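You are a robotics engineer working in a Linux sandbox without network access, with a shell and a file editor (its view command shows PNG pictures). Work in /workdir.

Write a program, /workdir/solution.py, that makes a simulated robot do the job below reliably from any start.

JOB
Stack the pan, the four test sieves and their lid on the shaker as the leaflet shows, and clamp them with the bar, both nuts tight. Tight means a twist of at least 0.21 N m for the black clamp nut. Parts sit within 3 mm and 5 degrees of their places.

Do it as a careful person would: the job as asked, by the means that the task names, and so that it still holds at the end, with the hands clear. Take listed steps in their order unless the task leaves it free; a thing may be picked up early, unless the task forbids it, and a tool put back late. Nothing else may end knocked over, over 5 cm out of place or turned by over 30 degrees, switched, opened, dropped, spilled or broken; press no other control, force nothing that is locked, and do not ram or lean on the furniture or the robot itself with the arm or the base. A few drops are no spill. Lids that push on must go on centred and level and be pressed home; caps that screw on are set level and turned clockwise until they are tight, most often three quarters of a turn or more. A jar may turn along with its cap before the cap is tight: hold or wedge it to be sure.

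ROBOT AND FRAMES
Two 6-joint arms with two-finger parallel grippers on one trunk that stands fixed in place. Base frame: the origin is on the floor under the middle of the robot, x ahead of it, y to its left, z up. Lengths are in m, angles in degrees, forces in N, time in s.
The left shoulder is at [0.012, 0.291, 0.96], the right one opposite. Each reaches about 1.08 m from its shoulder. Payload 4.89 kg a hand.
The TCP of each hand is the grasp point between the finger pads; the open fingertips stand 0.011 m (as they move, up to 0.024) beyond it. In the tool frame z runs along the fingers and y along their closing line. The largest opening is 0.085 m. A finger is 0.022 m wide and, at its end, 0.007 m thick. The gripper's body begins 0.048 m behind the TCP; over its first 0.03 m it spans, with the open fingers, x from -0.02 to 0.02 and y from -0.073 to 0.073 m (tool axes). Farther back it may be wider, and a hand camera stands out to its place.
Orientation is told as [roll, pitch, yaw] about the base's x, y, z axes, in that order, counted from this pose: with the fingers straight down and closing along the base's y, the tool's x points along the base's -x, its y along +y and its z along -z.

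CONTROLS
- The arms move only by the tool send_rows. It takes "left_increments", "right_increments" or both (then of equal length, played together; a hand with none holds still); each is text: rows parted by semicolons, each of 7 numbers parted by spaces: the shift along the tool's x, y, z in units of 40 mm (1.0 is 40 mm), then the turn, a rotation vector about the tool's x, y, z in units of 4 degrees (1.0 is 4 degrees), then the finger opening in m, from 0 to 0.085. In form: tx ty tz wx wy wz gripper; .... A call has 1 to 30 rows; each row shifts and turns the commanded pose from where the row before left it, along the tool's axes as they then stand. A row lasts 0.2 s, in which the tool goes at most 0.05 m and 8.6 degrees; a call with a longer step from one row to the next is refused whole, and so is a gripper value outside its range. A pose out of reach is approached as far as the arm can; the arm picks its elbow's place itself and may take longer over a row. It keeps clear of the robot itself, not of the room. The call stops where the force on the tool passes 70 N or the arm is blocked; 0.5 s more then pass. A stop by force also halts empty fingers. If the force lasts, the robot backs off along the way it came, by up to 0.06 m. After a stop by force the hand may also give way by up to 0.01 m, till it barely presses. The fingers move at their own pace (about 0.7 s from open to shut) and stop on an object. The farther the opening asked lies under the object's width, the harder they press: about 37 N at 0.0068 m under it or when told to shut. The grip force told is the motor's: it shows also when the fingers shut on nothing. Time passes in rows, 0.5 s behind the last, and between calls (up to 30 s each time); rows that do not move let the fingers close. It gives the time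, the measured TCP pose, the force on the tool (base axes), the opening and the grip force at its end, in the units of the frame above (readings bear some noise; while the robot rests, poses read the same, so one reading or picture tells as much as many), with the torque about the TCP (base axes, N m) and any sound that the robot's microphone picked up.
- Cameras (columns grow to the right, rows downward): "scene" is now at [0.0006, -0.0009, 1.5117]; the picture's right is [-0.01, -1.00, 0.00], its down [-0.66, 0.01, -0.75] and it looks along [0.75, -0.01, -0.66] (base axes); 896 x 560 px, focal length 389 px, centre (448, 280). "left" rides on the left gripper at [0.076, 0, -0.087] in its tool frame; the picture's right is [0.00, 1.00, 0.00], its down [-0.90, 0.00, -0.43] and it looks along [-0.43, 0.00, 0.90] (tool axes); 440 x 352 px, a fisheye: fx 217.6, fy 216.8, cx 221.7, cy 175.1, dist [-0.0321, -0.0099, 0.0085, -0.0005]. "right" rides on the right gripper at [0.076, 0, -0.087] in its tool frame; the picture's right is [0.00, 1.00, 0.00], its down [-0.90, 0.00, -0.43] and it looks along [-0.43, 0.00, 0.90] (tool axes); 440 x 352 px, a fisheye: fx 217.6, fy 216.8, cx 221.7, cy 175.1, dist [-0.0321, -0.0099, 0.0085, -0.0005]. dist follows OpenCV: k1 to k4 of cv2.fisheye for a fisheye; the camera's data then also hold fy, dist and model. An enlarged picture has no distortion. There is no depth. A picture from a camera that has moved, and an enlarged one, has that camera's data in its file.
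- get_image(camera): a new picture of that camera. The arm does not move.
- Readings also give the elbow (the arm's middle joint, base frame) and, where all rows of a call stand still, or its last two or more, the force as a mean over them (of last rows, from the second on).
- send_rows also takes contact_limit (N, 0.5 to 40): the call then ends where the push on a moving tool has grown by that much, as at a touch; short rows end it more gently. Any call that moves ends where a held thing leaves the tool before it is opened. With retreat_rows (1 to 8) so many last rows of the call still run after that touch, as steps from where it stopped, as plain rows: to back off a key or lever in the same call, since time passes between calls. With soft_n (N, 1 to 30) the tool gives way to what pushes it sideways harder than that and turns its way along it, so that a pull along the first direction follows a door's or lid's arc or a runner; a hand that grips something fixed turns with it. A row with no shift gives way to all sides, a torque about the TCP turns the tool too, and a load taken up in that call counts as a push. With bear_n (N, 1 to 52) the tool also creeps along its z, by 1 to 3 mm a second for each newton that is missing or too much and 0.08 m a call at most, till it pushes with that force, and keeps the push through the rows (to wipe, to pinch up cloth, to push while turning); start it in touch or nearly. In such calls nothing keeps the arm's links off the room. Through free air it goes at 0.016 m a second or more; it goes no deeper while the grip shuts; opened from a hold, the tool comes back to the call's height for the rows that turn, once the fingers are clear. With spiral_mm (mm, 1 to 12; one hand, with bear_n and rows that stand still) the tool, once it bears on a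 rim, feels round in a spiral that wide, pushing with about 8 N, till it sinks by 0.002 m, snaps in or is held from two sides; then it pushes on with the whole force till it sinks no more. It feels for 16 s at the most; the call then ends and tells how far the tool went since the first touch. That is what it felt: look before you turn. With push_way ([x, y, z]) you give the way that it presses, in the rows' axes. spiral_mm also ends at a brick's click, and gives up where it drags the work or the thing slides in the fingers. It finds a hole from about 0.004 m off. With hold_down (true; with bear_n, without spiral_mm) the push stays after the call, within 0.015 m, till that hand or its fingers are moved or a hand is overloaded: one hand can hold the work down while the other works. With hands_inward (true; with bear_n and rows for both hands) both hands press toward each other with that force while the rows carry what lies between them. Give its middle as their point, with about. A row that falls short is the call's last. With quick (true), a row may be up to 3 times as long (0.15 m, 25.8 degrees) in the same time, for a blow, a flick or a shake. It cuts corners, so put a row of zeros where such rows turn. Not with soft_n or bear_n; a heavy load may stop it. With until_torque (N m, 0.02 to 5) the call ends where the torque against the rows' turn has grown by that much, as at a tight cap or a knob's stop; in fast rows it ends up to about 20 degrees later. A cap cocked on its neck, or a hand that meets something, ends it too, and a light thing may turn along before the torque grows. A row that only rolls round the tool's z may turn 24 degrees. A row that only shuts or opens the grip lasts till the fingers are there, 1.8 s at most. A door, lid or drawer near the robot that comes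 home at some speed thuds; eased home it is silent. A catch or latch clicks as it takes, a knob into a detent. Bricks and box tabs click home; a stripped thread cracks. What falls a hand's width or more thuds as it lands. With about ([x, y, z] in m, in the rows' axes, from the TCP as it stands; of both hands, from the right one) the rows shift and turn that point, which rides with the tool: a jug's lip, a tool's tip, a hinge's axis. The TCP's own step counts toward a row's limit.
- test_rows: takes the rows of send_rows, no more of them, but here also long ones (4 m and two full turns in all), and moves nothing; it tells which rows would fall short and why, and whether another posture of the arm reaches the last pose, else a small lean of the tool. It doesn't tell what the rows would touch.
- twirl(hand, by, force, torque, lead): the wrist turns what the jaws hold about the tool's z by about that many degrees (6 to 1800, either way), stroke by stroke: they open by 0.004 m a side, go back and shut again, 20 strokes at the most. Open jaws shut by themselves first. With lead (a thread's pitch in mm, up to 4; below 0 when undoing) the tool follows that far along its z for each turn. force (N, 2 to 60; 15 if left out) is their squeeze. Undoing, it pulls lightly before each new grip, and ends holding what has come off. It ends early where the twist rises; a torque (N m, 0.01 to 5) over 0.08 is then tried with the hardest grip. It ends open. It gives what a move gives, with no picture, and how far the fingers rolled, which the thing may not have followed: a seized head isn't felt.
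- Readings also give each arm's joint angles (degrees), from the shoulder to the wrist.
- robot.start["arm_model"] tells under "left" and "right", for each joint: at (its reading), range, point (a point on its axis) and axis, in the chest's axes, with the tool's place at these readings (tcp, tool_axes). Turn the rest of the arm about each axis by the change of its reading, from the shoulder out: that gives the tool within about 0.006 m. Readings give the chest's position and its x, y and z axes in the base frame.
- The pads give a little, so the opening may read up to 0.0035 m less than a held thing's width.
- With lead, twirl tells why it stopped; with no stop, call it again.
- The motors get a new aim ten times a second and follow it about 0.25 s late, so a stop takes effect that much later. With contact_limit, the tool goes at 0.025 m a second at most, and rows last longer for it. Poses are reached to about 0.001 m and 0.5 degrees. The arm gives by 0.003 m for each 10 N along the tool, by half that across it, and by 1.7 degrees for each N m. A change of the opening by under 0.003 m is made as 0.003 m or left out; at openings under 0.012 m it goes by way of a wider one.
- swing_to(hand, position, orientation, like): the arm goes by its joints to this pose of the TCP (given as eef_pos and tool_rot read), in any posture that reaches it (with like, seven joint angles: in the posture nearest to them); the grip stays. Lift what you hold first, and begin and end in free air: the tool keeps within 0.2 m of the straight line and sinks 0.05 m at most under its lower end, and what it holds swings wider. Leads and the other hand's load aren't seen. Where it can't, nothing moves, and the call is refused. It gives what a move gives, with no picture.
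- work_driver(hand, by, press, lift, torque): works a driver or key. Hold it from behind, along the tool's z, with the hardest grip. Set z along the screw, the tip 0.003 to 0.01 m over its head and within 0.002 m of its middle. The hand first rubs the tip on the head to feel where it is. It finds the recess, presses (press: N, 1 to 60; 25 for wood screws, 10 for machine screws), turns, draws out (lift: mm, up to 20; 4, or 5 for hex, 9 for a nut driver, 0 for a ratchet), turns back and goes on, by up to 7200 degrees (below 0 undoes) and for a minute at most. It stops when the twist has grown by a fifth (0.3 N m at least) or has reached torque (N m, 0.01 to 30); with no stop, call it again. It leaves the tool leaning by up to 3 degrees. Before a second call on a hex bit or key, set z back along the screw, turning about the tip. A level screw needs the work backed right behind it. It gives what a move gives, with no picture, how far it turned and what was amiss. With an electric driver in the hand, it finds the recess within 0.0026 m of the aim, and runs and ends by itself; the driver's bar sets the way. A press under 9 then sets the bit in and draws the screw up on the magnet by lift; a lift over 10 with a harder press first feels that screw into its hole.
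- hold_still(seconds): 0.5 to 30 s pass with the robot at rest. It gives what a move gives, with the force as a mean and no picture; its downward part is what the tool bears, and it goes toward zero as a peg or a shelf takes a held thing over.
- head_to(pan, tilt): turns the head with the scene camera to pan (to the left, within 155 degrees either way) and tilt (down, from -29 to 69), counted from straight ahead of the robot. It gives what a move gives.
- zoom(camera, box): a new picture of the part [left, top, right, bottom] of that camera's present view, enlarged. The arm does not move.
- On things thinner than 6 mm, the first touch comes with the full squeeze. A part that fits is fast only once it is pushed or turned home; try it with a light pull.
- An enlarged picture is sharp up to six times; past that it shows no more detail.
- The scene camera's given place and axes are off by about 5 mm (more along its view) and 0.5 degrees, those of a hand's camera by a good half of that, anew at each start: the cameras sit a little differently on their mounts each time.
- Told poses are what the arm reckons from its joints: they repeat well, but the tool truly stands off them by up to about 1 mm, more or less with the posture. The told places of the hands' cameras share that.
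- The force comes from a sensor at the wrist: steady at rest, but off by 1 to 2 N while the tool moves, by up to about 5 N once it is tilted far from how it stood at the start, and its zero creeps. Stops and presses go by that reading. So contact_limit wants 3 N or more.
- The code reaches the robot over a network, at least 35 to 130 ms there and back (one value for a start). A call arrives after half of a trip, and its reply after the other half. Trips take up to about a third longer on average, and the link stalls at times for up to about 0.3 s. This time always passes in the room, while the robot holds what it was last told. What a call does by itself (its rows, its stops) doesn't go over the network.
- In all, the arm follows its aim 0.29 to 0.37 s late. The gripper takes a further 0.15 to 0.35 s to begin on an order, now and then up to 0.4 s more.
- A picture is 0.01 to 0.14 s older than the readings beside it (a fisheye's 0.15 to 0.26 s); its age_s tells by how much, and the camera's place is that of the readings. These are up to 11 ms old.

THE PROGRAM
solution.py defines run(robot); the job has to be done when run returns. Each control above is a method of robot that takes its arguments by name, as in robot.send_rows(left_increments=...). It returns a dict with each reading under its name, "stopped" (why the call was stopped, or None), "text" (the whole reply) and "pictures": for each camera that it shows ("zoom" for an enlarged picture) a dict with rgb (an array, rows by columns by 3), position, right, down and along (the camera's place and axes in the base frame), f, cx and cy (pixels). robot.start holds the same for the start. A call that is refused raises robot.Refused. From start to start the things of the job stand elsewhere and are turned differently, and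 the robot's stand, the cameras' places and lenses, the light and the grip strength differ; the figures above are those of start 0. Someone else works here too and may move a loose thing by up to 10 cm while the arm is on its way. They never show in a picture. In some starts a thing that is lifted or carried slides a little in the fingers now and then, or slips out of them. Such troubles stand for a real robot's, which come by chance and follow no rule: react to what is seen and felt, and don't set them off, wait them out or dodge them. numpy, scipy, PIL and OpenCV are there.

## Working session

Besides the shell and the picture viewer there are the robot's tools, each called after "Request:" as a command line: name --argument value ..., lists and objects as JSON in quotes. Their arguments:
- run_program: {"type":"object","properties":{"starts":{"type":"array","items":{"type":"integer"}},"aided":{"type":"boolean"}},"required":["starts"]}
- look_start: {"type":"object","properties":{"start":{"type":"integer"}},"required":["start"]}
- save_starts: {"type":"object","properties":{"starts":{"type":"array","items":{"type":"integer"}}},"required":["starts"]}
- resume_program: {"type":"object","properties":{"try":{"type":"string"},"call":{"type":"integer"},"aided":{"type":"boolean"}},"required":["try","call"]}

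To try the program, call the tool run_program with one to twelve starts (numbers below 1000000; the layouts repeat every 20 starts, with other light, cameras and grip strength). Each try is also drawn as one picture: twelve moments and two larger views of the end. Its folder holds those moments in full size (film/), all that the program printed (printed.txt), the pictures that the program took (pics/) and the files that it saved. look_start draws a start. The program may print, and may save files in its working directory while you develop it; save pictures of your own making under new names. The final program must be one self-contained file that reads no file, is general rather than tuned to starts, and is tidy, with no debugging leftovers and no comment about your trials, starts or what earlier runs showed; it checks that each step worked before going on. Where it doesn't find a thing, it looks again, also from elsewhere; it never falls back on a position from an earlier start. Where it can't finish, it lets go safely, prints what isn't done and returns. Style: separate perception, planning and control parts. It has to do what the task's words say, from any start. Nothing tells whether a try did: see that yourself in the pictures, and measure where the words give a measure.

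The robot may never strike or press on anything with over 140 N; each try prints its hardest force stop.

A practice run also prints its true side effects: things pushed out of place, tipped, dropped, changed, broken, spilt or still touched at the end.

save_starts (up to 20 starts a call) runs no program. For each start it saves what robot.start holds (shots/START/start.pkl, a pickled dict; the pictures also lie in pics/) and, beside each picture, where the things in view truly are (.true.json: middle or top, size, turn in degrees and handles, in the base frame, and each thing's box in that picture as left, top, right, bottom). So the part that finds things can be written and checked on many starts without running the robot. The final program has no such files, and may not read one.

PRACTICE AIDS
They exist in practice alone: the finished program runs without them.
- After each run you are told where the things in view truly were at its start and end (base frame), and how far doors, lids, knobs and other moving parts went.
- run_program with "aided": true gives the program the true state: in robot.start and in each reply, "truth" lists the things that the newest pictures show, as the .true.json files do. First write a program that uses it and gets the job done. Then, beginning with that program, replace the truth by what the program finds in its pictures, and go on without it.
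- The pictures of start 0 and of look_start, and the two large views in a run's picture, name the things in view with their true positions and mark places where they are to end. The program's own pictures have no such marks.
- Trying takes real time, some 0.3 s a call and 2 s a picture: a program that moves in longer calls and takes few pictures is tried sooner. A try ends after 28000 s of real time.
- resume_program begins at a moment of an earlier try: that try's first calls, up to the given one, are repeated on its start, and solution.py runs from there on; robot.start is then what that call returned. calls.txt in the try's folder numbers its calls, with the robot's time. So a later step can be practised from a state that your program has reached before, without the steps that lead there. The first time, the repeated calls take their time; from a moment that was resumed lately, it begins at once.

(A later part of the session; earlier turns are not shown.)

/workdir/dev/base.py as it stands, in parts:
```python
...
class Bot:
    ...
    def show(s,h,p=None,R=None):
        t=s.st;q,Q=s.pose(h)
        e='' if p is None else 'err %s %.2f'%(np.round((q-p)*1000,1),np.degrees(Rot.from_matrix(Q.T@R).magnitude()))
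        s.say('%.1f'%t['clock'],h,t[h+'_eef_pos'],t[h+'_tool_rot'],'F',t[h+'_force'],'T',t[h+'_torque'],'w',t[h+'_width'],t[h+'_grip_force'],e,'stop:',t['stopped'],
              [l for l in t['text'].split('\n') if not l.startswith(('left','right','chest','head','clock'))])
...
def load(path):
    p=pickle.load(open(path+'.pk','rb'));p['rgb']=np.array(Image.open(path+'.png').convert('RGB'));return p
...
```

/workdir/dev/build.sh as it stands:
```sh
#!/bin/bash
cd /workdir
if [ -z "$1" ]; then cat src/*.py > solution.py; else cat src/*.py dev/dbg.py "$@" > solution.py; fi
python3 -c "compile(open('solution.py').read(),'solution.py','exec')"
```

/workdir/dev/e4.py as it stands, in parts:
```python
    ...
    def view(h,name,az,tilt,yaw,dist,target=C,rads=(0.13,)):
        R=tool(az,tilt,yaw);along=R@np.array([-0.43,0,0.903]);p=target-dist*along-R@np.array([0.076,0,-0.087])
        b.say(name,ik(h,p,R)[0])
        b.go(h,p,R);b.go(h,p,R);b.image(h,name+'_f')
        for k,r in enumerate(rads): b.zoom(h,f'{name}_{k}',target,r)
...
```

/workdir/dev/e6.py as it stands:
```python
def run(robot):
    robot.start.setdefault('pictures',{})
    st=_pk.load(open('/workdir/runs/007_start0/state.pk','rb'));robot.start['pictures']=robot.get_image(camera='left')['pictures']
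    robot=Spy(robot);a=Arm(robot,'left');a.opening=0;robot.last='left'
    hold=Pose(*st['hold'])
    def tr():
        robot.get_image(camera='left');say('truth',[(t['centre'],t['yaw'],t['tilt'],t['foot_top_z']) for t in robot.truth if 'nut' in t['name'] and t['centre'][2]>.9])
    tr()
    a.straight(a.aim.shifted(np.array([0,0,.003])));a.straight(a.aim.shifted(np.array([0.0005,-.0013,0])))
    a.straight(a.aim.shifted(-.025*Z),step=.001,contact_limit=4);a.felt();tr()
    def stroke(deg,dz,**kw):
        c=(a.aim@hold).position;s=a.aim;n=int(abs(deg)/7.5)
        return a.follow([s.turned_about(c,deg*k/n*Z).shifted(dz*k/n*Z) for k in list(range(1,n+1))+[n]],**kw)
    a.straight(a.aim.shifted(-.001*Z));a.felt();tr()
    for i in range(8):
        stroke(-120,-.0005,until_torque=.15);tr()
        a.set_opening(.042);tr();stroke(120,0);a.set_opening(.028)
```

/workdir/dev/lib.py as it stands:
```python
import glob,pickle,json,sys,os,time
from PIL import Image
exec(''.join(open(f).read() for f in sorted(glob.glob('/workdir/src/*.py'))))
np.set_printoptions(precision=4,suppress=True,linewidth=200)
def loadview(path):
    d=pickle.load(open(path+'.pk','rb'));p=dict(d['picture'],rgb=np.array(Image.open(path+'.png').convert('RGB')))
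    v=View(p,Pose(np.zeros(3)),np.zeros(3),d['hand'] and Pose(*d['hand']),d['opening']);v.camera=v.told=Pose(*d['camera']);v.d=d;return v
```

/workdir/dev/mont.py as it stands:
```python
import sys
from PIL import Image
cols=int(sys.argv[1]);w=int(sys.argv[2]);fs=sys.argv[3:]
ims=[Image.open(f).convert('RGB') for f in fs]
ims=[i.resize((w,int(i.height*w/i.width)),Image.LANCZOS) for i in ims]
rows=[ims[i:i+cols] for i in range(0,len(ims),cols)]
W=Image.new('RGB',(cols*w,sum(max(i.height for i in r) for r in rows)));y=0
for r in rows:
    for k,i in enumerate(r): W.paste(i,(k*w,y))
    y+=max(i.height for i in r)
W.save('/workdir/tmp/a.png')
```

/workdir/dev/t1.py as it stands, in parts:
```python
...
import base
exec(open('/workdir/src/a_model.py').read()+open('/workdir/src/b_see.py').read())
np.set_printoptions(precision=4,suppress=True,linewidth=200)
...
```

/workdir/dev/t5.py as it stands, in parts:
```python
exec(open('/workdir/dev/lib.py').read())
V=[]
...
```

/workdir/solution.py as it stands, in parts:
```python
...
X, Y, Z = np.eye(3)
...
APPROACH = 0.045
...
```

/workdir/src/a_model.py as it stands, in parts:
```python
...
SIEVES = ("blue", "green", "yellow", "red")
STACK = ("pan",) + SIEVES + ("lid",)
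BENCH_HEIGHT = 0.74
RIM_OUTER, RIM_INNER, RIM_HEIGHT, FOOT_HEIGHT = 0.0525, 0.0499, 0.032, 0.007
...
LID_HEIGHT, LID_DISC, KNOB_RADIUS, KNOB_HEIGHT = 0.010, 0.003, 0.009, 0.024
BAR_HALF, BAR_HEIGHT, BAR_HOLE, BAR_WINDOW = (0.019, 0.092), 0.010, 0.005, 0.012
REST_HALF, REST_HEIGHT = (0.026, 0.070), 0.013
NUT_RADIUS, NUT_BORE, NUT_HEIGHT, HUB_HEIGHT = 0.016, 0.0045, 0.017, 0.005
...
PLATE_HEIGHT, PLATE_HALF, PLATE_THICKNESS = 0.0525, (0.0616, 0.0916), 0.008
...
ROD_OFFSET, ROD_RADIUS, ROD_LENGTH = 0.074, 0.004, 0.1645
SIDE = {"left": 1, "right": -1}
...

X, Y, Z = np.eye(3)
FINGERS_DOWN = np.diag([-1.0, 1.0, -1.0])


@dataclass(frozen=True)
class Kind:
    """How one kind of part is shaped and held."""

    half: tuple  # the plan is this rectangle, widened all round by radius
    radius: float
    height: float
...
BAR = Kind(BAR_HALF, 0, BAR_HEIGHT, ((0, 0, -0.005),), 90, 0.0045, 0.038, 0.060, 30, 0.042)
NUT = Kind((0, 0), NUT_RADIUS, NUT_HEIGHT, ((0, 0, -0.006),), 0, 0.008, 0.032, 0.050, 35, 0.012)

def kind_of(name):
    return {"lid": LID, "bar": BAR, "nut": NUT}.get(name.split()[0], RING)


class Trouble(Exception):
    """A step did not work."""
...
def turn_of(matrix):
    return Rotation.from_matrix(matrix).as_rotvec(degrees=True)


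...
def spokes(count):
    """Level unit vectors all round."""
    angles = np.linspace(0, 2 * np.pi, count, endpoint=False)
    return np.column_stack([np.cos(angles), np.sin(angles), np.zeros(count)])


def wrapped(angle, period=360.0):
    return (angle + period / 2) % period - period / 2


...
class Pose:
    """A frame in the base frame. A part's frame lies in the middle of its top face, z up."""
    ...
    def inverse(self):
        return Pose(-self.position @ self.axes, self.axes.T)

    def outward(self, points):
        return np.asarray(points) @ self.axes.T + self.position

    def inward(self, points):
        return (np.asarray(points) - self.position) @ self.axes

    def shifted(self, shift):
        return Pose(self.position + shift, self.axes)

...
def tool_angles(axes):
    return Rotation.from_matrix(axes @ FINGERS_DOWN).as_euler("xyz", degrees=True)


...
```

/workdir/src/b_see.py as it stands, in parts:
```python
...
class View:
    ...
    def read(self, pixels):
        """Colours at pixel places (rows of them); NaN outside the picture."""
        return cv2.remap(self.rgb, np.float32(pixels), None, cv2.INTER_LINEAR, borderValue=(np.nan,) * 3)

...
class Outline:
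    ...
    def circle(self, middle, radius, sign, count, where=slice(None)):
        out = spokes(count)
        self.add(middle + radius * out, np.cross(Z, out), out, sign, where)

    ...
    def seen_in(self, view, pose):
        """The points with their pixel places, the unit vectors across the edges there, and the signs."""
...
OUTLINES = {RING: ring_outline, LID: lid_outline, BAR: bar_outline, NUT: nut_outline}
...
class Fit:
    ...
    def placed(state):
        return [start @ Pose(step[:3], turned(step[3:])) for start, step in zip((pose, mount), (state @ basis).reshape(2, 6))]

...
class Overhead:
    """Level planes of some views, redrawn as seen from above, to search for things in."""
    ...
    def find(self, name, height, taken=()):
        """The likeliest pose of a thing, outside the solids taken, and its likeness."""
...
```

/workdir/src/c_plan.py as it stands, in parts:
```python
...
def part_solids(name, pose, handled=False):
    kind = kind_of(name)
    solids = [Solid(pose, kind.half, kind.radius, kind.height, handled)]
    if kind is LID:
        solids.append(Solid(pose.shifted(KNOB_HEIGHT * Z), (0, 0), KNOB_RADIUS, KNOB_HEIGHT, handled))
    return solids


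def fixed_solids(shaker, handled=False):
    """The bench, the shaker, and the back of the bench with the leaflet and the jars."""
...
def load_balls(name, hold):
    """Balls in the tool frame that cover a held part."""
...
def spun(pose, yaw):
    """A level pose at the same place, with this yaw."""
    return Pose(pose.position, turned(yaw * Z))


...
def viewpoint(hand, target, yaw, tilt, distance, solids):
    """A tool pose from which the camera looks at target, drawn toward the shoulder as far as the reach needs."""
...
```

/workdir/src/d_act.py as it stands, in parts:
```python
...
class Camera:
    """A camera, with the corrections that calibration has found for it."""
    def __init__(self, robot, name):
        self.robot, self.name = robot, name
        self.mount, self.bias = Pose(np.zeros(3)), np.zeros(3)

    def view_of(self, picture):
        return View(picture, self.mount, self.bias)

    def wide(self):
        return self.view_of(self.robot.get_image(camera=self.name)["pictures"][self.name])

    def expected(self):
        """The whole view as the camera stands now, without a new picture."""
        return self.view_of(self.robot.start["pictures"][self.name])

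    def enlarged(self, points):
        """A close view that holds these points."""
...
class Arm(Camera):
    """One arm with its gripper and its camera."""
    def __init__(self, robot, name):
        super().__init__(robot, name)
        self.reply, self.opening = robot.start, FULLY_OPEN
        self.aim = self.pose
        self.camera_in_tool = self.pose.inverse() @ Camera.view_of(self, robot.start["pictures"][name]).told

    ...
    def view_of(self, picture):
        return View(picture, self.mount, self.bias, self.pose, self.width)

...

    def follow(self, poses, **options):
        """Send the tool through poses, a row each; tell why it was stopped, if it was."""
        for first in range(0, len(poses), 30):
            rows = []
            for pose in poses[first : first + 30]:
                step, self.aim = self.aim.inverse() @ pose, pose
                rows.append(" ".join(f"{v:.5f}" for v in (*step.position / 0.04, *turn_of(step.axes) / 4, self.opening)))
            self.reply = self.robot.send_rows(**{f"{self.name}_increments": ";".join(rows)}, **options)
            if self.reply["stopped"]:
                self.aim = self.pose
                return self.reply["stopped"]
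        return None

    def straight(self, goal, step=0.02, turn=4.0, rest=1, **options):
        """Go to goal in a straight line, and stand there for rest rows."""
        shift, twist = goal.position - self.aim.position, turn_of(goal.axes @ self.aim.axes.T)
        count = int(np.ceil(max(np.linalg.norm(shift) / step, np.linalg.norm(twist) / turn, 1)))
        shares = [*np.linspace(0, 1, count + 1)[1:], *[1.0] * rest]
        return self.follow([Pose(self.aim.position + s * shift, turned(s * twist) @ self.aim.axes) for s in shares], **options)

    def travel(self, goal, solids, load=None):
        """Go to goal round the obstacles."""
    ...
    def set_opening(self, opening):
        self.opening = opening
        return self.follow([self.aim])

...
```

```bash
cd /workdir; python3 - <<'E'
s=open('src/d_act.py').read()
s=s.replace('''        self.mount, self.bias = Pose(np.zeros(3)), np.zeros(3)
''','''        self.mount, self.bias = Pose(np.zeros(3)), np.zeros(3)
        self.last_whole = robot.start["pictures"][name]
''')
s=s.replace('''        return self.view_of(self.robot.get_image(camera=self.name)["pictures"][self.name])
''','''        self.last_whole = self.robot.get_image(camera=self.name)["pictures"][self.name]
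        return self.view_of(self.last_whole)
''')
s=s.replace('''return self.view_of(self.robot.start["pictures"][self.name])''','''return self.view_of(self.last_whole)''')
s=s.replace('''Camera.view_of(self, robot.start["pictures"][name]).told''','''super().view_of(self.last_whole).told''')
s+='''
    def close_view(self, name, pose):
        """An enlarged view of a part."""
        kind = kind_of(name)
        edge = spokes(16) * (kind.radius + 0.012) + np.sign(spokes(16).round(6)) * (*kind.half, 0)
        return self.enlarged(pose.outward(np.vstack([edge, edge - kind.height * Z])))
'''
open('src/d_act.py','w').write(s)
E
cat > src/e_job.py <<'E'


# ======================================================================================
# The job
# ======================================================================================

BENCH_MIDDLE, BENCH_HALF = (0.85, 0.03), (0.33, 0.62)
LIKELY, WELL_SUPPORTED = 0.55, 0.4


class Job:
    """What is known of the bench, and the steps of the work."""

    def __init__(self, robot):
        self.robot = robot
        self.arms = {hand: Arm(robot, hand) for hand in SIDE}
        self.scene = Camera(robot, "scene")
        self.shaker = None
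        self.loose, self.placed = {}, {}

    # ---- the room as known ----

    def solids(self, handling=None):
        """All obstacles; while a part is handled, the fingers may come close to it and to what bears it."""
        if self.shaker is None:
            return []
        solids = fixed_solids(self.shaker, handling is not None)
        for name, pose in {**self.loose, **self.placed}.items():
            solids += part_solids(name, pose, name == handling or (handling is not None and name in self.placed))
        return solids

    def taken(self, but):
        """Where a loose part can't be."""
        others = [part_solids(name, pose)[0] for name, pose in self.loose.items() if name != but]
        return fixed_solids(self.shaker)[1:] + others

    def resting_height(self, name):
        kind = kind_of(name)
        return self.shaker.position[2] - PLATE_HEIGHT + kind.height + REST_HEIGHT * (kind is BAR)

    def seat_of(self, name):
        seat = self.shaker @ Pose(SEATS[name])
        if name in STACK[1:]:
            below = self.placed[STACK[STACK.index(name) - 1]]
            offset = (below.position - seat.position) * [1, 1, 0]
            seat = seat.shifted(offset - np.clip(offset, -0.0003, 0.0003))
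        return seat

    # ---- looking ----

    def park(self, arm):
        goal = Pose(np.array([0.5, 0.58 * SIDE[arm.name], 1.12]), FINGERS_DOWN)
        if np.linalg.norm(arm.aim.position - goal.position) > 0.02:
            arm.travel(goal, self.solids())

    def bench_from_head(self):
        for arm in self.arms.values():
            self.park(arm)
        self.scene.wide()
        corners = np.array([(x, y, 0) for x in (-0.9, 0.9) for y in (-0.05, 0.9)])
        middle = np.array([*BENCH_MIDDLE, BENCH_HEIGHT])
        views = [self.scene.enlarged(middle + corners * (*BENCH_HALF, 0) * (1, side, 1)) for side in (1, -1)]
        return Overhead(views, BENCH_MIDDLE, BENCH_HALF)

    def find_shaker(self):
        for pan, tilt in ((0, 42), (12, 48), (-12, 36)):
            self.robot.head_to(pan=pan, tilt=tilt)
            pose, likeness = self.bench_from_head().find("shaker", BENCH_HEIGHT + PLATE_HEIGHT)
            if likeness > 0.75:
                self.shaker = pose
                return
        raise Trouble("the shaker is not to be seen")

    def survey(self):
        """Find from the head what is still to be placed."""
        overhead, known = self.bench_from_head(), self.loose
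        self.loose = {}
        for name in SEARCH_ORDER:
            if name not in self.placed:
                pose, likeness = overhead.find(name, self.resting_height(name), self.taken(name))
                if likeness > 0.75:
                    self.loose[name] = pose
        self.loose = {**known, **self.loose}

    def calibrate(self):
        """Look at the empty shaker from all round, to find it and how each hand's camera sits on its mount."""
        box = [(x, y, 0) for x in (-0.08, 0.08) for y in (-0.11, 0.11)] + [(0, y, ROD_LENGTH) for y in (-0.09, 0.09)]
        from_head = self.shaker
        for hand, arm in self.arms.items():
            views = []
            for yaw, tilt in ((80, -15), (20, 25), (-30, 10), (-90, 18)):
                target = self.shaker.position + 0.03 * Z
                arm.travel(viewpoint(hand, target, yaw * SIDE[hand], tilt, 0.33, self.solids()), self.solids())
                if self.shaker is from_head:
                    self.shaker = Overhead([arm.wide()], target[:2], (0.16, 0.19)).find("shaker", from_head.position[2])[0]
                views.append(arm.enlarged(self.shaker.outward(box)))
            freedom = [0.003, 0.003, 0.002, 0, 0, 1]
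            fit = fit_outline(views, shaker_outline, self.shaker, freedom, [0.003] * 3 + [0.3] * 3)
            if fit.support < WELL_SUPPORTED:
                raise Trouble(f"the {hand} camera does not make out the shaker")
            arm.mount = fit.mount
            if hand == "left":
                self.shaker = fit.pose
            else:
                arm.rebase(self.shaker.position - fit.pose.position)
            self.park(arm)
        self.scene.bias = self.scene.bias + (self.shaker.position - from_head.position) * [1, 1, 0]

    def measure(self, arm, name, pose, freedom):
        """The pose of a part near pose, from a close look."""
        kind = kind_of(name)
        fit = fit_outline([arm.close_view(name, pose)], OUTLINES[kind], pose, [*freedom, 2 * (kind is BAR)])
        if fit.support < WELL_SUPPORTED:
            raise Trouble(f"the {name} is not where it was expected")
        return fit.pose

    def sight(self, arm, name):
        """Look for a loose part round its last known place."""
        pose = self.loose[name]
        overhead = Overhead([arm.wide()], pose.position[:2], (0.2, 0.2))
        found, likeness = overhead.find(name, self.resting_height(name), self.taken(name))
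        if likeness < LIKELY:
            raise Trouble(f"the {name} is not where it was")
        self.loose[name] = found
        self.loose[name] = self.measure(arm, name, found, [0.002, 0.002, 0.001, 0, 0])
        return np.linalg.norm(self.loose[name].position - pose.position)

    # ---- moving parts ----

    def plan(self, name):
        solids = self.solids(name)
        seat = self.seat_of(name)
        return plan_grip(name, self.loose[name], seat, solids, solids)

    def pick(self, name):
        """Take a loose part; give the arm, the grip, and the part's pose in the tool frame."""
        kind = kind_of(name)
        for _ in range(4):
            grip = self.plan(name)
            arm = self.arms[grip.hand]
            for other in self.arms.values():
                if other is not arm:
                    self.park(other)
            arm.opening = kind.opening
            arm.travel((spun(self.loose[name], grip.pick_yaw) @ grip.grasp).shifted(APPROACH * Z), self.solids())
            if self.sight(arm, name) < 0.008:
                break
        else:
            raise Trouble(f"the {name} does not stay put")
        part = self.loose[name]
        part = spun(part, grip.pick_yaw + (wrapped(part.yaw - grip.pick_yaw, 180) if kind is BAR else 0))
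        goal = part @ grip.grasp
        arm.straight(goal.shifted(0.03 * Z), step=0.008, rest=0, contact_limit=5)
        if arm.straight(goal, step=0.005, contact_limit=5):
            raise Trouble(f"the fingers met something on their way to the {name}")
        arm.set_opening(0)
        if abs(arm.width - kind.width) > 0.002:
            raise Trouble(f"the fingers missed the {name}")
        hold = arm.pose.inverse() @ part
        del self.loose[name]
        arm.straight(goal.shifted(APPROACH * Z), step=0.012, rest=0)
        return arm, grip, hold

    def held(self, arm, name, hold):
        """Measure anew how a part sits in the fingers."""
        return arm.pose.inverse() @ self.measure(arm, name, arm.pose @ hold, [0.002, 0.002, 0.002, 2, 2])

    def install(self, name):
        kind = kind_of(name)
        arm, grip, hold = self.pick(name)
        seat = spun(self.seat_of(name), grip.seat_yaw)
        arm.travel((seat @ hold.inverse()).shifted(kind.hover * Z), self.solids(), load_balls(name, hold))
        hold = self.held(arm, name, hold)
        goal = seat @ hold.inverse()
        arm.straight(goal.shifted((kind.hover - 0.004) * Z), step=0.002, turn=1)
        arm.straight(goal.shifted(-0.003 * Z), step=0.002, contact_limit=4)
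        hold = self.held(arm, name, hold)
        pose = arm.pose @ hold
        say("lowered", name, seat.inward(pose.position) * 1000, "lean %.1f" % pose.lean)
        if kind is NUT:
            return self.tighten(arm, name, hold)
        arm.set_opening(kind.opening)
        arm.straight(arm.aim.shifted(APPROACH * Z), step=0.012, rest=2)
        self.placed[name] = pose = self.measure(arm, name, pose, [0.001, 0.001, 0.002, 2, 2])
        say("released", name, self.shaker.inward(pose.position) * 1000, "lean %.1f" % pose.lean)

    def tighten(self, arm, name, hold):
        _pk.dump((self.state(), name, arm.name, flat(hold)), open("state.pk", "wb"))
        raise SystemExit


def run(robot):
    job = Job(robot)
    job.find_shaker()
    job.calibrate()
    job.survey()
    for name in SEATS:
        job.install(name)
E
python3 - <<'E'
s=open('/workdir/src/a_model.py').read()
s=s.replace('''X, Y, Z = np.eye(3)
FINGERS_DOWN = np.diag([-1.0, 1.0, -1.0])
''','''X, Y, Z = np.eye(3)
FINGERS_DOWN = np.diag([-1.0, 1.0, -1.0])

# The leaflet's steps in their order: where the top face of each part ends, counted from the middle of the plate.
SEATS = {name: (RIM_HEIGHT + level * (RIM_HEIGHT - FOOT_HEIGHT)) * Z for level, name in enumerate(STACK[:-1])}
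SEATS["lid"] = SEATS[SIEVES[-1]] + LID_DISC * Z
SEATS["bar"] = SEATS["lid"] + BAR_HEIGHT * Z
SEATS.update({f"nut {hand}": SEATS["bar"] + NUT_HEIGHT * Z + side * ROD_OFFSET * Y for hand, side in SIDE.items()})
SEARCH_ORDER = ("bar", *SIEVES, "lid", "pan", "nut left", "nut right")
''')
s=s.replace("0.032, 0.050, 35, 0.012)","0.032, 0.050, 35, 0.030)")
open('/workdir/src/a_model.py','w').write(s)
s=open('/workdir/src/d_act.py').read()
s=s.replace('''    def follow(self''','''    def rebase(self, shift):
        """Count this arm's readings from a frame that is shifted by so much."""
        self.bias, self.aim = self.bias + shift, self.aim.shifted(shift)

    def follow(self''')
open('/workdir/src/d_act.py','w').write(s)
s=open('/workdir/src/e_job.py').read()
s=s.replace('''        self.loose = {**known, **self.loose}
''','''        self.loose = {**known, **self.loose}
        nuts = [name for name in self.loose if kind_of(name) is NUT]
        self.loose.update(zip(sorted(nuts), sorted((self.loose[name] for name in nuts), key=lambda pose: -pose.position[1])))
''')
s=s.replace("        raise SystemExit\n","        raise Trouble('stop')\n")
open('/workdir/src/e_job.py','w').write(s)
E
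cat > dev/dbg.py <<'E'


import pickle as _pk, time as _time, traceback as _tb
from PIL import Image as _Im
np.set_printoptions(precision=4,suppress=True,linewidth=200)
_log=open('log.txt','w');_N=[0];SAVE=True
def say(*a): print(*[np.round(x,2) if isinstance(x,np.ndarray) and np.abs(x).max()>2 else x for x in a],file=_log,flush=True)
class Spy:
    def __init__(s,r): s.r=r;s.start=r.start;s.Refused=r.Refused;s.truth=r.start.get('truth');s.last=None
    def __getattr__(s,name):
        def call(**kw):
            t=getattr(s.r,name)(**kw);_N[0]+=1
            if t.get('truth') is not None: s.truth=t['truth']
            if name in('send_rows','hold_still','twirl'):
                h='left' if 'left_increments' in kw else 'right' if 'right_increments' in kw else kw.get('hand',s.last or 'left');s.last=h
                rows=kw.get(h+'_increments','');o={k:v for k,v in kw.items() if 'increments' not in k}
                say(' #%d %.1f %s %s n%d'%(_N[0],t['clock'],name[:4],h[0],len(rows.split(';'))),o or '',t[h+'_eef_pos'],t[h+'_tool_rot'],'F',t[h+'_force'],'T',t[h+'_torque'],'w',t[h+'_width'],t[h+'_grip_force'],
                    ' | '.join(l[:300] for l in t['text'].split('\n') if not l.startswith(('left','right','chest','head','clock'))))
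            return t
        return call
def flat(p): return p and (p.position,p.axes)
def keep(view,name,**extra):
    _Im.fromarray(view.picture['rgb']).save(name+'.png')
    _pk.dump(dict(picture={k:v for k,v in view.picture.items() if k!='rgb'},camera=flat(view.camera),hand=flat(view.hand),opening=view.opening,**extra),open(name+'.pk','wb'))
_fit=fit_outline
def fit_outline(views,outline_from,pose,freedom,*a):
    r=_fit(views,outline_from,pose,freedom,*a);nm=getattr(outline_from,'__name__','x')[:3]
    say('  fit',_N[0],nm,'at',r.pose.position,'d',np.round((r.pose.position-pose.position)*1000,1),np.round(turn_of(r.pose.axes@pose.axes.T),1),'sup %.2f'%r.support,*((r.mount.position*1000,turn_of(r.mount.axes)) if a else ()))
    if SAVE:
        for i,v in enumerate(views): keep(v,'v%03d_%s%d'%(_N[0],nm,i),start=flat(pose),fit=flat(r.pose),freedom=freedom)
    return r
_find=Overhead.find
def _f(s,name,height,*a):
    r=_find(s,name,height,*a);say('  find',_N[0],name,r[0].position,'%.0f'%r[0].yaw,'like %.2f'%r[1])
    if SAVE:
        for i,v in enumerate(s.views): keep(v,'v%03d_find%d'%(_N[0],i))
    return r
Overhead.find=_f
_pg=plan_grip
def plan_grip(name,*a,**k):
    g=_pg(name,*a,**k);say('PLAN',name,g.hand,'cost %.2f'%g.cost,'tool',np.round(tool_angles((spun(g.grasp,g.pick_yaw).axes@g.grasp.axes))),np.round(tool_angles((spun(g.grasp,g.seat_yaw).axes@g.grasp.axes))));return g
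def _state(s): return dict(shaker=flat(s.shaker),loose={k:flat(v) for k,v in s.loose.items()},placed={k:flat(v) for k,v in s.placed.items()},cams={c.name:(flat(c.mount),c.bias) for c in (*s.arms.values(),s.scene)},opening={h:a.opening for h,a in s.arms.items()},call=_N[0])
Job.state=_state
def restored(robot,st):
    pics={}
    for c in('left','right','scene'): pics.update(robot.get_image(camera=c)['pictures'])
    robot.start['pictures']=pics
    j=Job(Spy(robot));j.shaker=Pose(*st['shaker']);j.loose={k:Pose(*v) for k,v in st['loose'].items()};j.placed={k:Pose(*v) for k,v in st['placed'].items()}
    for h,a in j.arms.items(): a.mount=Pose(*st['cams'][h][0]);a.rebase(st['cams'][h][1]);a.opening=st['opening'][h]
    j.scene.bias=st['cams']['scene'][1];return j
_install=Job.install
def _inst(s,name,*a):
    say('== install',name,'from call',_N[0]);_pk.dump(s.state(),open('state_%03d.pk'%_N[0],'wb'));return _install(s,name,*a)
Job.install=_inst
_run=run
def run(robot):
    try: _run(Spy(robot))
    except Exception: say(_tb.format_exc());print(_tb.format_exc()[-300:])
E
dev/build.sh /dev/null; echo ok
```

```text
ok
```

Request:
run_program --starts '[0]' --aided true

```text
start 0: the program ran to its end; ended at 283 s after 141 calls; force stops 0; side effects: none; picture: runs/009_start0/film.png
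truly, at the start (base frame, m): steel catch pan middle [0.812, -0.174, 0.756], turned -88.0 degrees; blue test sieve middle [0.943, 0.441, 0.756], turned -90.0 degrees; green test sieve middle [0.849, -0.339, 0.756], turned -100.0 degrees; yellow test sieve middle [0.695, 0.302, 0.756], turned -99.0 degrees; red test sieve middle [0.927, 0.305, 0.756], turned -97.0 degrees; sieve lid middle [0.994, -0.167, 0.757], turned -74.0 degrees; clamp bar middle [0.696, 0.059, 0.758], turned -107.0 degrees; black clamp nut middle [0.795, 0.263, 0.748], turned 6.0 degrees; black clamp nut middle [0.655, -0.09, 0.748], turned 26.0 degrees
truly, at the end (base frame, m): steel catch pan middle [0.876, 0.05, 0.81], turned -90.0 degrees; blue test sieve middle [0.875, 0.051, 0.835], turned -88.0 degrees; green test sieve middle [0.876, 0.051, 0.86], turned -99.0 degrees; yellow test sieve middle [0.876, 0.052, 0.885], turned -97.0 degrees; red test sieve middle [0.876, 0.053, 0.91], turned -97.0 degrees; sieve lid middle [0.876, 0.051, 0.936], turned -74.0 degrees; clamp bar middle [0.875, 0.05, 0.934], turned -90.0 degrees; black clamp nut middle [0.795, 0.263, 0.748], turned 6.0 degrees; black clamp nut middle [0.655, -0.09, 0.748], turned 26.0 degrees; bar rest middle [0.696, 0.059, 0.746], turned -107.0 degrees; leaflet middle [1.183, 0.246, 0.873], turned -86.0 degrees
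e(arm, name, pose, [0.001, 0.001, 0.002, 2, 2])
                               ~~~~~~~~~~~~^^^^^^^^^^^^^^^^^^^^^^^^^^^^^^^^^^^^^^^^^^^^^^
  File "solution.py", line 950, in measure
    raise Trouble(f"the {name} is not where it was expected")
<run_path>.Trouble: the bar is not where it was expected
```

```bash
cd /workdir; grep -v '^ #' runs/009_start0/log.txt | cut -c1-170 | head -80; tail -22 runs/009_start0/log.txt | grep '^ #' | cut -c1-250; cat > dev/show.py <<'E'
exec(open('/workdir/dev/lib.py').read())
# show.py RUN COLS W v012 v013 ...  -> tmp/a.png with the fitted outline
O=dict(rin=ring_outline,lid=lid_outline,bar=bar_outline,nut=nut_outline,sha=shaker_outline)
run=glob.glob('/workdir/runs/'+sys.argv[1]+'*')[0];out=[]
for pat in sys.argv[4:]:
  for f in sorted(glob.glob(f'{run}/{pat}*.png')):
    v=loadview(f[:-4]);im=cv2.resize(np.uint8(255*(v.picture['rgb']/255.)**.7),None,fx=2,fy=2,interpolation=cv2.INTER_CUBIC);k=f.split('_')[-1][:3]
    if k in O and 'fit' in v.d:
        p=Pose(*v.d['fit']);px=O[k](p.inward(v.camera.position)).seen_in(v,p)[1]
        for q in px: cv2.circle(im,tuple(int(c) for c in np.rint((q+.5)*32-8)),22,(255,0,255),-1,cv2.LINE_AA,4)
    cv2.putText(im,os.path.basename(f)[:-4],(5,30),0,1,(255,0,0),2);out.append(f'/workdir/tmp/s{len(out)}.png');Image.fromarray(im).save(out[-1])
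os.system(f'python3 /workdir/dev/mont.py {sys.argv[2]} {sys.argv[3]} '+' '.join(out))
E
```

```text
  find 6 shaker [0.8845 0.055  0.7925] -0 like 1.08
  find 8 shaker [0.87   0.051  0.7925] -0 like 0.70
  fit 15 sha at [0.8745 0.0517 0.7915] d [ 4.5  0.7 -1. ] [0.  0.  0.2] sup 0.75 [-3.35  0.33 -3.97] [-0.26   -0.0147 -0.0162]
  fit 24 sha at [0.8749 0.0494 0.7933] d [ 0.3 -2.4  1.8] [ 0.  0. -0.] sup 0.77 [-0.3359  0.3295 -1.9612] [ 0.2064  0.1251 -0.2743]
  find 28 bar [0.6925 0.061  0.762 ] -18 like 1.09
  find 28 blue [0.937  0.4465 0.771 ] -0 like 1.40
  find 28 green [ 0.841 -0.335  0.771] -0 like 1.39
  find 28 yellow [0.688 0.304 0.771] -0 like 1.58
  find 28 red [0.922  0.3085 0.771 ] -0 like 1.56
  find 28 lid [ 0.994  -0.1655  0.749 ] -0 like 1.00
  find 28 pan [ 0.8095 -0.1715  0.771 ] -0 like 0.94
  find 28 nut left [ 0.652 -0.089  0.756] -0 like 1.08
  find 28 nut right [0.7945 0.2665 0.756 ] -0 like 1.08
== install pan from call 28
PLAN pan right cost 0.76 tool [  0.   5. -82.] [  0.   5. -82.]
  find 30 pan [ 0.8105 -0.1705  0.771 ] -0 like 0.72
  fit 31 rin at [ 0.8115 -0.1722  0.7723] d [ 1.  -1.7  1.3] [0. 0. 0.] sup 0.82
  fit 37 rin at [0.8751 0.0502 0.8414] d [-0.5 -0.8 -1. ] [-0.4  0.3 -0. ] sup 0.77
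  fit 40 rin at [0.875  0.0511 0.8298] d [0.3 0.2 0.7] [-1.1 -0.7 -0. ] sup 0.78
lowered pan [0.67 0.41 6.23] lean 1.4
  fit 43 rin at [0.8745 0.0513 0.8261] d [-0.6  0.2 -3.6] [1.  0.7 0. ] sup 0.87
released pan [-0.06 -0.45 34.6 ] lean 0.2
== install blue from call 43
PLAN blue left cost 0.76 tool [ 0.  5. 82.] [ 0.  5. 82.]
  find 46 blue [0.995 0.413 0.771] -0 like 1.19
  fit 47 rin at [0.994  0.4145 0.7717] d [-1.   1.5  0.7] [0. 0. 0.] sup 0.73
PLAN blue left cost 0.76 tool [ 0.  5. 82.] [ 0.  5. 82.]
  find 49 blue [0.9935 0.4125 0.771 ] -0 like 0.69
  fit 50 rin at [0.9939 0.4141 0.7719] d [0.4 1.6 0.8] [0. 0. 0.] sup 0.82
  fit 56 rin at [0.872  0.0513 0.8658] d [-1.4  0.3 -0.9] [0.  0.7 0. ] sup 0.81
  fit 59 rin at [0.8742 0.0514 0.8507] d [0.3 0.1 0.1] [0.  0.1 0. ] sup 0.80
lowered blue [-0.24  0.29  2.15] lean 0.1
  fit 62 rin at [0.8741 0.0516 0.8509] d [-0.1  0.2  0.2] [-0.   0.1  0. ] sup 0.82
released blue [-0.4  -0.11 59.37] lean 0.1
== install green from call 62
PLAN green right cost 1.03 tool [  0.  10. -97.] [  0.  10. -97.]
  find 65 green [ 0.848 -0.337  0.771] -0 like 0.66
  fit 66 rin at [ 0.8484 -0.3373  0.7722] d [ 0.4 -0.3  1.2] [0. 0. 0.] sup 0.80
  fit 72 rin at [0.8742 0.0539 0.8943] d [-0.6  1.2 -0.5] [-0.3 -0.2 -0. ] sup 0.77
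  fit 75 rin at [0.8748 0.0527 0.876 ] d [ 0.4 -0.2 -0.2] [-0.  -0.1  0. ] sup 0.76
lowered green [-1.02  0.22  2.47] lean 0.4
  fit 78 rin at [0.8744 0.0531 0.8762] d [-0.3  0.3  0.2] [0.2 0.1 0. ] sup 0.81
released green [-0.09  1.31 84.69] lean 0.2
== install yellow from call 78
PLAN yellow left cost 0.76 tool [-0.  5. 60.] [-0.  5. 60.]
  find 81 yellow [0.692  0.3035 0.771 ] -0 like 0.83
  fit 82 rin at [0.6938 0.3036 0.7719] d [1.8 0.1 0.8] [0. 0. 0.] sup 0.82
  fit 88 rin at [0.8751 0.0552 0.9156] d [-0.5  2.  -0.5] [ 0.2  0.1 -0. ] sup 0.86
  fit 91 rin at [0.8757 0.0532 0.9003] d [ 0.  -0.2 -0.2] [-0.2 -0.2 -0. ] sup 0.85
lowered yellow [ 0.9724 -0.7392  1.7154] lean 0.2
  fit 94 rin at [0.8755 0.0535 0.901 ] d [-0.2  0.3  0.8] [-0.1  0.1  0. ] sup 0.84
released yellow [  0.98   1.8  109.47] lean 0.1
== install red from call 94
PLAN red left cost 0.76 tool [ 0.  5. 45.] [ 0.  5. 45.]
  find 96 red [0.926 0.305 0.771] -0 like 0.76
  fit 97 rin at [0.9267 0.3064 0.772 ] d [0.7 1.4 1. ] [0. 0. 0.] sup 0.81
  fit 103 rin at [0.875  0.0547 0.9426] d [-1.1  1.5 -0.4] [-0.3 -0.5  0. ] sup 0.83
  fit 106 rin at [0.8752 0.0537 0.9256] d [-0.3  0.2  0.7] [-0.1 -0.2 -0. ] sup 0.82
lowered red [0.34 0.37 2.04] lean 0.2
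  fit 109 rin at [0.875  0.0539 0.9258] d [-0.2  0.2  0.3] [0.1 0.1 0. ] sup 0.82
released red [  0.46   2.16 134.31] lean 0.1
== install lid from call 109
PLAN lid right cost 1.78 tool [  0. -20.   7.] [  0. -20.   7.]
  find 112 lid [ 0.992 -0.166  0.749] -0 like 0.81
  fit 113 lid at [ 0.9933 -0.1659  0.7487] d [ 1.3  0.1 -0.4] [0. 0. 0.] sup 0.50
  fit 119 lid at [0.8739 0.0507 0.9464] d [-0.5 -2.   0.7] [-0.  -0.2  0. ] sup 0.75
  fit 122 lid at [0.8752 0.0524 0.9277] d [ 0.7 -0.3 -0.6] [ 0.4 -0.2  0. ] sup 0.65
lowered lid [ 0.3231 -1.2628  1.1963] lean 0.6
  fit 125 lid at [0.876  0.053  0.9271] d [ 0.8  0.6 -0.6] [-0.3  0.1 -0. ] sup 0.65
released lid [  1.43   1.22 135.56] lean 0.4
== install bar from call 125
PLAN bar left cost 2.03 tool [ 0. 20. 72.] [ 0. 20. 90.]
  find 128 bar [0.6965 0.059  0.762 ] -18 like 0.91
  fit 129 bar at [0.6956 0.0602 0.7624] d [-0.9  1.2  0.4] [0.  0.  1.2] sup 0.83
  fit 135 bar at [0.8763 0.0528 0.9796] d [ 0.5 -0.4  0.4] [1.1 0.2 0.1] sup 0.81
  fit 138 bar at [0.8757 0.0518 0.961 ] d [ 0.5 -0.   0.6] [ 0.4  0.4 -0.2] sup 0.81
lowered bar [ 1.2   0.06 24.47] lean 0.4
  fit 141 bar at [0.8773 0.0527 0.9606] d [ 1.6  0.9 -0.4] [ 0.5 -0.8 -0.3] sup 0.36
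Traceback (most recent call last):
  File "solution.py", line 1091, in run
 #139 280.6 send l n1  [0.8754, 0.0602, 0.9755] [-0.5, 21.3, 90.1] F [1.5, 0.4, -0.6] T [-0.07, 0.2, -0.06] w 0.0605 0.0 
```

```bash
cd /workdir; grep -E '^ #(3[2-9]|4[01]|5[5-8]|7[1-4]|8[7-9]|90|10[2-5]|11[89]|12[01]|13[4-9]) ' runs/009_start0/log.txt | cut -c1-260
```

```text
 #32 79.5 send r n2 {'contact_limit': 5} [0.7624, -0.1837, 0.8104] [0.1, 4.8, -82.6] F [0.1, -0.1, 0.3] T [0.01, 0.01, -0.01] w 0.024 0.0 
 #33 81.9 send r n8 {'contact_limit': 5} [0.7626, -0.1836, 0.7799] [0.1, 4.8, -82.6] F [-0.1, -0.1, 0.1] T [0.03, -0.03, -0.02] w 0.024 0.1 
 #34 83.3 send r n1  [0.7625, -0.1836, 0.7798] [0.1, 4.8, -82.5] F [-0.2, 0.1, -0.1] T [0.06, -0.01, 0.03] w 0.0038 33.9 
 #35 84.8 send r n4  [0.7622, -0.1838, 0.825] [-0.1, 4.8, -82.6] F [-0.2, -0.1, -1.9] T [0.0, 0.06, -0.04] w 0.0038 33.3 
 #36 89.2 send r n18  [0.8267, 0.0398, 0.8498] [0.2, 4.6, -82.6] F [-0.2, 0.5, -1.5] T [-0.08, 0.05, -0.03] w 0.0038 33.7 
 #38 90.8 send r n3  [0.827, 0.0406, 0.847] [0.6, 5.0, -82.6] F [-0.2, 0.0, -1.7] T [-0.01, 0.07, -0.03] w 0.0038 33.6 
 #39 93.1 send r n11 {'contact_limit': 4} [0.8263, 0.0404, 0.8371] [0.6, 5.0, -82.5] F [-0.5, 0.1, -1.6] T [0.0, 0.02, -0.01] w 0.0038 33.5 stopped in row 8 (right hand): the force on the tool changed by as much as was asked; the commanded pose now lies on the
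 #41 94.7 send r n1  [0.8274, 0.0405, 0.8371] [0.6, 5.0, -82.5] F [-0.1, -0.2, -0.3] T [0.03, -0.02, -0.02] w 0.024 0.0 
 #55 124.8 send l n28  [0.8229, 0.0588, 0.8728] [0.2, 4.9, 82.6] F [-0.1, 0.1, -1.4] T [0.02, 0.07, 0.01] w 0.0035 32.6 
 #57 126.4 send l n3  [0.8243, 0.0587, 0.8702] [-0.7, 4.7, 82.5] F [0.0, -0.1, -1.4] T [0.04, 0.08, 0.01] w 0.0035 33.2 
 #58 129.0 send l n11 {'contact_limit': 4} [0.8247, 0.0588, 0.8568] [-0.8, 4.7, 82.5] F [0.5, 0.3, 0.8] T [-0.01, 0.1, 0.01] w 0.0035 32.9 stopped in row 10 (left hand): the force on the tool changed by as much as was asked; the commanded pose now lies on the 
 #71 156.3 send r n26  [0.8248, 0.055, 0.9047] [0.1, 10.3, -97.4] F [-0.6, -0.3, -1.7] T [0.04, -0.02, -0.05] w 0.0045 33.8 
 #73 158.1 send r n4  [0.8256, 0.0532, 0.9012] [0.1, 10.3, -97.4] F [-0.4, -0.4, -2.0] T [0.08, 0.01, -0.04] w 0.0045 34.7 
 #74 160.8 send r n11 {'contact_limit': 4} [0.825, 0.054, 0.8866] [0.1, 10.3, -97.4] F [0.1, -0.2, 0.0] T [0.07, 0.04, -0.02] w 0.0045 33.9 stopped in row 11 (right hand): the force on the tool changed by as much as was asked; the commanded pose now lies on th
 #87 186.2 send l n19  [0.8331, 0.0809, 0.922] [0.4, 4.9, 60.3] F [0.0, 0.1, -1.3] T [0.04, 0.08, 0.0] w 0.0045 34.6 
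 #89 187.8 send l n3  [0.8327, 0.0791, 0.9202] [0.4, 4.9, 60.3] F [0.3, 0.1, -1.3] T [0.03, 0.11, 0.0] w 0.0045 33.9 
 #90 190.4 send l n11 {'contact_limit': 4} [0.8336, 0.0791, 0.9067] [0.2, 4.9, 60.3] F [0.1, -0.3, 0.8] T [-0.12, 0.07, 0.01] w 0.0045 34.4 stopped in row 10 (left hand): the force on the tool changed by as much as was asked; the commanded pose now lies on the
 #102 210.5 send l n24  [0.8409, 0.0904, 0.9484] [-0.1, 5.3, 45.1] F [-0.1, -0.1, -1.4] T [0.07, 0.06, -0.01] w 0.0035 33.4 
 #104 212.1 send l n3  [0.8408, 0.0892, 0.9454] [0.8, 5.3, 45.2] F [-0.2, 0.1, -1.0] T [0.06, 0.04, 0.0] w 0.0035 33.7 
 #105 214.8 send l n11 {'contact_limit': 4} [0.8414, 0.0892, 0.9314] [0.7, 5.2, 45.2] F [0.0, 0.0, 0.5] T [0.07, -0.02, 0.01] w 0.0035 33.5 stopped in row 11 (left hand): the force on the tool changed by as much as was asked; the commanded pose now lies on the
 #118 243.1 send r n24  [0.868, 0.0486, 0.9755] [-0.3, -19.9, 7.3] F [-0.3, 0.3, -0.9] T [-0.05, 0.0, -0.06] w 0.0176 36.9 
 #120 244.9 send r n4  [0.8678, 0.0505, 0.9705] [-0.3, -19.9, 7.3] F [-0.6, 0.2, -1.0] T [-0.04, -0.04, -0.06] w 0.0176 37.4 
 #121 247.6 send r n11 {'contact_limit': 4} [0.8686, 0.0505, 0.9575] [-0.2, -20.0, 7.3] F [-0.9, 0.3, 0.3] T [-0.01, -0.11, -0.07] w 0.0176 37.0 stopped in row 10 (right hand): the force on the tool changed by as much as was asked; the commanded pose now lies 
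 #134 274.6 send l n16  [0.8766, 0.061, 0.9949] [0.0, 20.3, 90.1] F [1.1, 0.4, -2.5] T [-0.08, 0.15, -0.03] w 0.0381 36.9 
 #136 276.4 send l n4  [0.8753, 0.0609, 0.9909] [-0.5, 21.3, 90.1] F [1.5, 0.4, -2.4] T [-0.07, 0.2, -0.05] w 0.0381 36.9 
 #137 279.0 send l n22 {'contact_limit': 4} [0.8754, 0.0603, 0.9756] [-0.5, 21.3, 90.1] F [1.1, -0.4, -2.2] T [-0.06, 0.18, -0.04] w 0.0381 37.0 stopped in row 10 (left hand): the force on the tool changed by as much as was asked; the commanded pose now lies o
 #139 280.6 send l n1  [0.8754, 0.0602, 0.9755] [-0.5, 21.3, 90.1] F [1.5, 0.4, -0.6] T [-0.07, 0.2, -0.06] w 0.0605 0.0 
```

```bash
cd /workdir; cat > dev/e7.py <<'E'
def run(robot):
  try:
    j=restored(robot,_pk.load(open('/workdir/runs/009_start0/state_125.pk','rb')));a=j.arms['left'];a.opening=0;name='bar';del j.loose['bar']
    p=Pose(np.array([.8763,.0528,.9796]),j.shaker.axes);hold=j.held(a,name,a.pose.inverse()@p);seat=j.seat_of(name)
    def gap(): return np.round(seat.inward((a.pose@hold).position)*1000,1)
    for mode,off in (('c8',(0,0)),('c8',(1.3,0)),('c8',(0,-1.3)),('soft',(0,0)),('soft',(1.3,0)),('spi',(0,0)),('spi',(2.5,0)),('spi',(-1.5,2.5)),('c8',(0,0))):
        goal=(seat@hold.inverse()).shifted(np.array([*off,0])/1000)
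        a.straight(goal.shifted(.034*Z),step=.003,turn=1);say('--',mode,off,gap())
        if mode=='c8': a.straight(goal.shifted(-.003*Z),step=.002,contact_limit=8)
        if mode=='soft': a.straight(goal.shifted(-.003*Z),step=.002,contact_limit=8,soft_n=1.5)
        if mode=='spi': a.follow([a.aim]*10,bear_n=6,spiral_mm=4,push_way=[float(v) for v in -Z@a.aim.axes]);a.aim=a.pose
        say('   end',gap())
        if mode=='c8' and off==(0,0) and _N[0]>20: break
        a.aim=a.pose;a.straight(a.aim.shifted((.040-gap()[2]/1000)*Z),step=.004,rest=2);hold=j.held(a,name,hold)
  except Exception: say(_tb.format_exc())
E
dev/build.sh dev/e7.py
```

```text
(no output)
```

Request:
resume_program --try "runs/009_start0" --call 134 --aided true

```text
start 0: the program ran to its end; ended at 375 s after 38 calls; force stops 0; side effects: sv lid is still touched; sv bar is still touched; picture: runs/010_start0/film.png
truly, at the start (base frame, m): steel catch pan middle [0.812, -0.174, 0.756], turned -88.0 degrees; blue test sieve middle [0.943, 0.441, 0.756], turned -90.0 degrees; green test sieve middle [0.849, -0.339, 0.756], turned -100.0 degrees; yellow test sieve middle [0.695, 0.302, 0.756], turned -99.0 degrees; red test sieve middle [0.927, 0.305, 0.756], turned -97.0 degrees; sieve lid middle [0.994, -0.167, 0.757], turned -74.0 degrees; clamp bar middle [0.696, 0.059, 0.758], turned -107.0 degrees; black clamp nut middle [0.795, 0.263, 0.748], turned 6.0 degrees; black clamp nut middle [0.655, -0.09, 0.748], turned 26.0 degrees
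truly, at the end (base frame, m): steel catch pan middle [0.876, 0.05, 0.81], turned -90.0 degrees; blue test sieve middle [0.875, 0.051, 0.835], turned -89.0 degrees; green test sieve middle [0.876, 0.051, 0.86], turned -99.0 degrees; yellow test sieve middle [0.876, 0.052, 0.885], turned -97.0 degrees; red test sieve middle [0.875, 0.052, 0.91], turned -97.0 degrees; sieve lid middle [0.875, 0.053, 0.936], turned -73.0 degrees; clamp bar middle [0.875, 0.051, 0.934], turned -90.0 degrees; black clamp nut middle [0.795, 0.263, 0.748], turned 6.0 degrees; black clamp nut middle [0.655, -0.09, 0.748], turned 26.0 degrees; bar rest middle [0.696, 0.059, 0.746], turned -107.0 degrees; leaflet middle [1.183, 0.246, 0.873], turned -86.0 degrees
```

```bash
cd /workdir; sed -e 's/stopped in row \([0-9]*\) .*/STOP \1/' runs/010*/log.txt | grep -v 'send l n[0-9]*  \[' | cut -c1-520
```

```text
  fit 1 bar at [0.8762 0.0531 0.9796] d [-0.1  0.3  0. ] [ 1.   0.1 -0.1] sup 0.81
-- c8 (0, 0) [-0.4 -0.1 33.9]
 #3 281.6 send l n20 {'contact_limit': 8} [0.8749, 0.0602, 0.9542] [-0.1, 20.8, 90.6] F [1.6, 0.4, -0.3] T [-0.07, 0.23, -0.07] w 0.0381 36.7 STOP 20
   end [0.2 0.3 2.6]
  fit 5 bar at [0.875  0.0523 0.9761] d [-0.1 -0.1 -0.2] [-0.1  0.1 -0. ] sup 0.80
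-- c8 (1.3, 0) [ 1.5  0.3 33.4]
 #7 290.9 send l n20 {'contact_limit': 8} [0.8759, 0.0602, 0.9548] [-0.2, 20.9, 90.1] F [1.7, 1.0, -1.3] T [-0.18, 0.24, -0.06] w 0.0381 37.5 STOP 20
   end [1.1 0.2 3. ]
  fit 9 bar at [0.8757 0.0524 0.9765] d [-0.1 -0.   0.3] [ 0.7 -0.1 -0.1] sup 0.80
-- c8 (0, -1.3) [-0.1 -0.8 34.1]
 #11 300.3 send l n20 {'contact_limit': 8} [0.8753, 0.0586, 0.9543] [-0.1, 21.5, 90.1] F [2.0, 0.5, 0.4] T [-0.04, 0.26, -0.05] w 0.0381 36.5 STOP 20
   end [ 0.4 -1.6  2.9]
  fit 13 bar at [0.8754 0.05   0.9767] d [ 0.2  0.2 -0.3] [ 0.1  0.1 -0.1] sup 0.80
-- soft (0, 0) [-0.2 -0.2 34.2]
 #15 309.6 send l n20 {'contact_limit': 8, 'soft_n': 1.5} [0.8749, 0.0596, 0.9543] [-0.2, 21.6, 90.1] F [1.8, 0.0, 0.2] T [-0.04, 0.26, -0.05] w 0.0381 36.6 STOP 20
   end [ 0.3 -0.4  2.6]
  fit 17 bar at [0.875  0.0508 0.977 ] d [ 0.  -0.1  0.1] [-0.   0.1  0.1] sup 0.82
-- soft (1.3, 0) [ 1.6 -0.1 34.4]
 #19 319.1 send l n20 {'contact_limit': 8, 'soft_n': 1.5} [0.8756, 0.0602, 0.9543] [-0.3, 21.5, 90.0] F [0.8, 0.2, 0.4] T [0.06, 0.25, 0.02] w 0.0381 36.6 STOP 20
   end [1.  0.2 2.7]
  fit 21 bar at [0.8758 0.0514 0.9765] d [-0.1  0.  -0.4] [ 0.2 -0.1 -0. ] sup 0.80
-- spi (0, 0) [ 0.2 -0.1 34.4]
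 #23 343.8 send l n10 {'bear_n': 6, 'spiral_mm': 4, 'push_way': [-0.37805885104073195, 0.006296632931589831, 0.9257601512073667]} [0.875, 0.0601, 0.9554] [-0.2, 22.4, 90.7] F [-1.2, 0.4, -2.5] T [-0.02, 0.31, -0.34] w 0.0381 37.1 the left tool went since the first touch: [-0.0002, -0.0001, 0.0012]
   end [ 0.4 -0.2  3.5]
  fit 25 bar at [0.8753 0.0503 0.9771] d [ 0.1 -1.2  0.2] [ 1.2  0.3 -0.1] sup 0.79
-- spi (2.5, 0) [ 3.3 -0.  34.3]
 #27 352.8 send l n10 {'bear_n': 6, 'spiral_mm': 4, 'push_way': [-0.3977483567301414, 0.010543381600680921, 0.9174339659195608]} [0.8763, 0.0627, 0.9696] [-0.3, 27.6, 91.4] F [1.5, 1.2, -1.5] T [-0.16, 0.28, -0.11] w 0.0381 36.6 the left tool went since the first touch: [-0.0008, 0.0015, -0.0114] | STOP 10
   end [ 2.  -0.2 18.9]
  fit 29 bar at [0.8765 0.0525 0.9771] d [-0.2  1.   0.3] [-3.9 -0.6  0.2] sup 0.82
-- spi (-1.5, 2.5) [-0.8  2.7 34. ]
 #31 365.4 send l n10 {'bear_n': 6, 'spiral_mm': 4, 'push_way': [-0.3344107883691654, 0.0008172639960383325, 0.9424270564356023]} [0.8754, 0.0595, 0.9542] [-0.2, 19.1, 89.7] F [1.5, 0.5, 0.0] T [-0.08, 0.21, -0.02] w 0.0381 37.0 the left tool went since the first touch: [0.0017, -0.0031, -0.0287] | STOP 10
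   end [ 0.6 -0.2  2.5]
  fit 33 bar at [0.8757 0.0512 0.9754] d [ 0.3 -0.3 -0. ] [ 0.6 -0.   0.1] sup 0.79
-- c8 (0, 0) [-0.1  0.1 33.4]
 #35 374.9 send l n20 {'contact_limit': 8} [0.8742, 0.0603, 0.9543] [-0.1, 20.2, 90.2] F [1.7, -0.8, 0.2] T [-0.06, 0.25, -0.03] w 0.0381 37.1 STOP 20
   end [-0.3 -0.   2.7]
```

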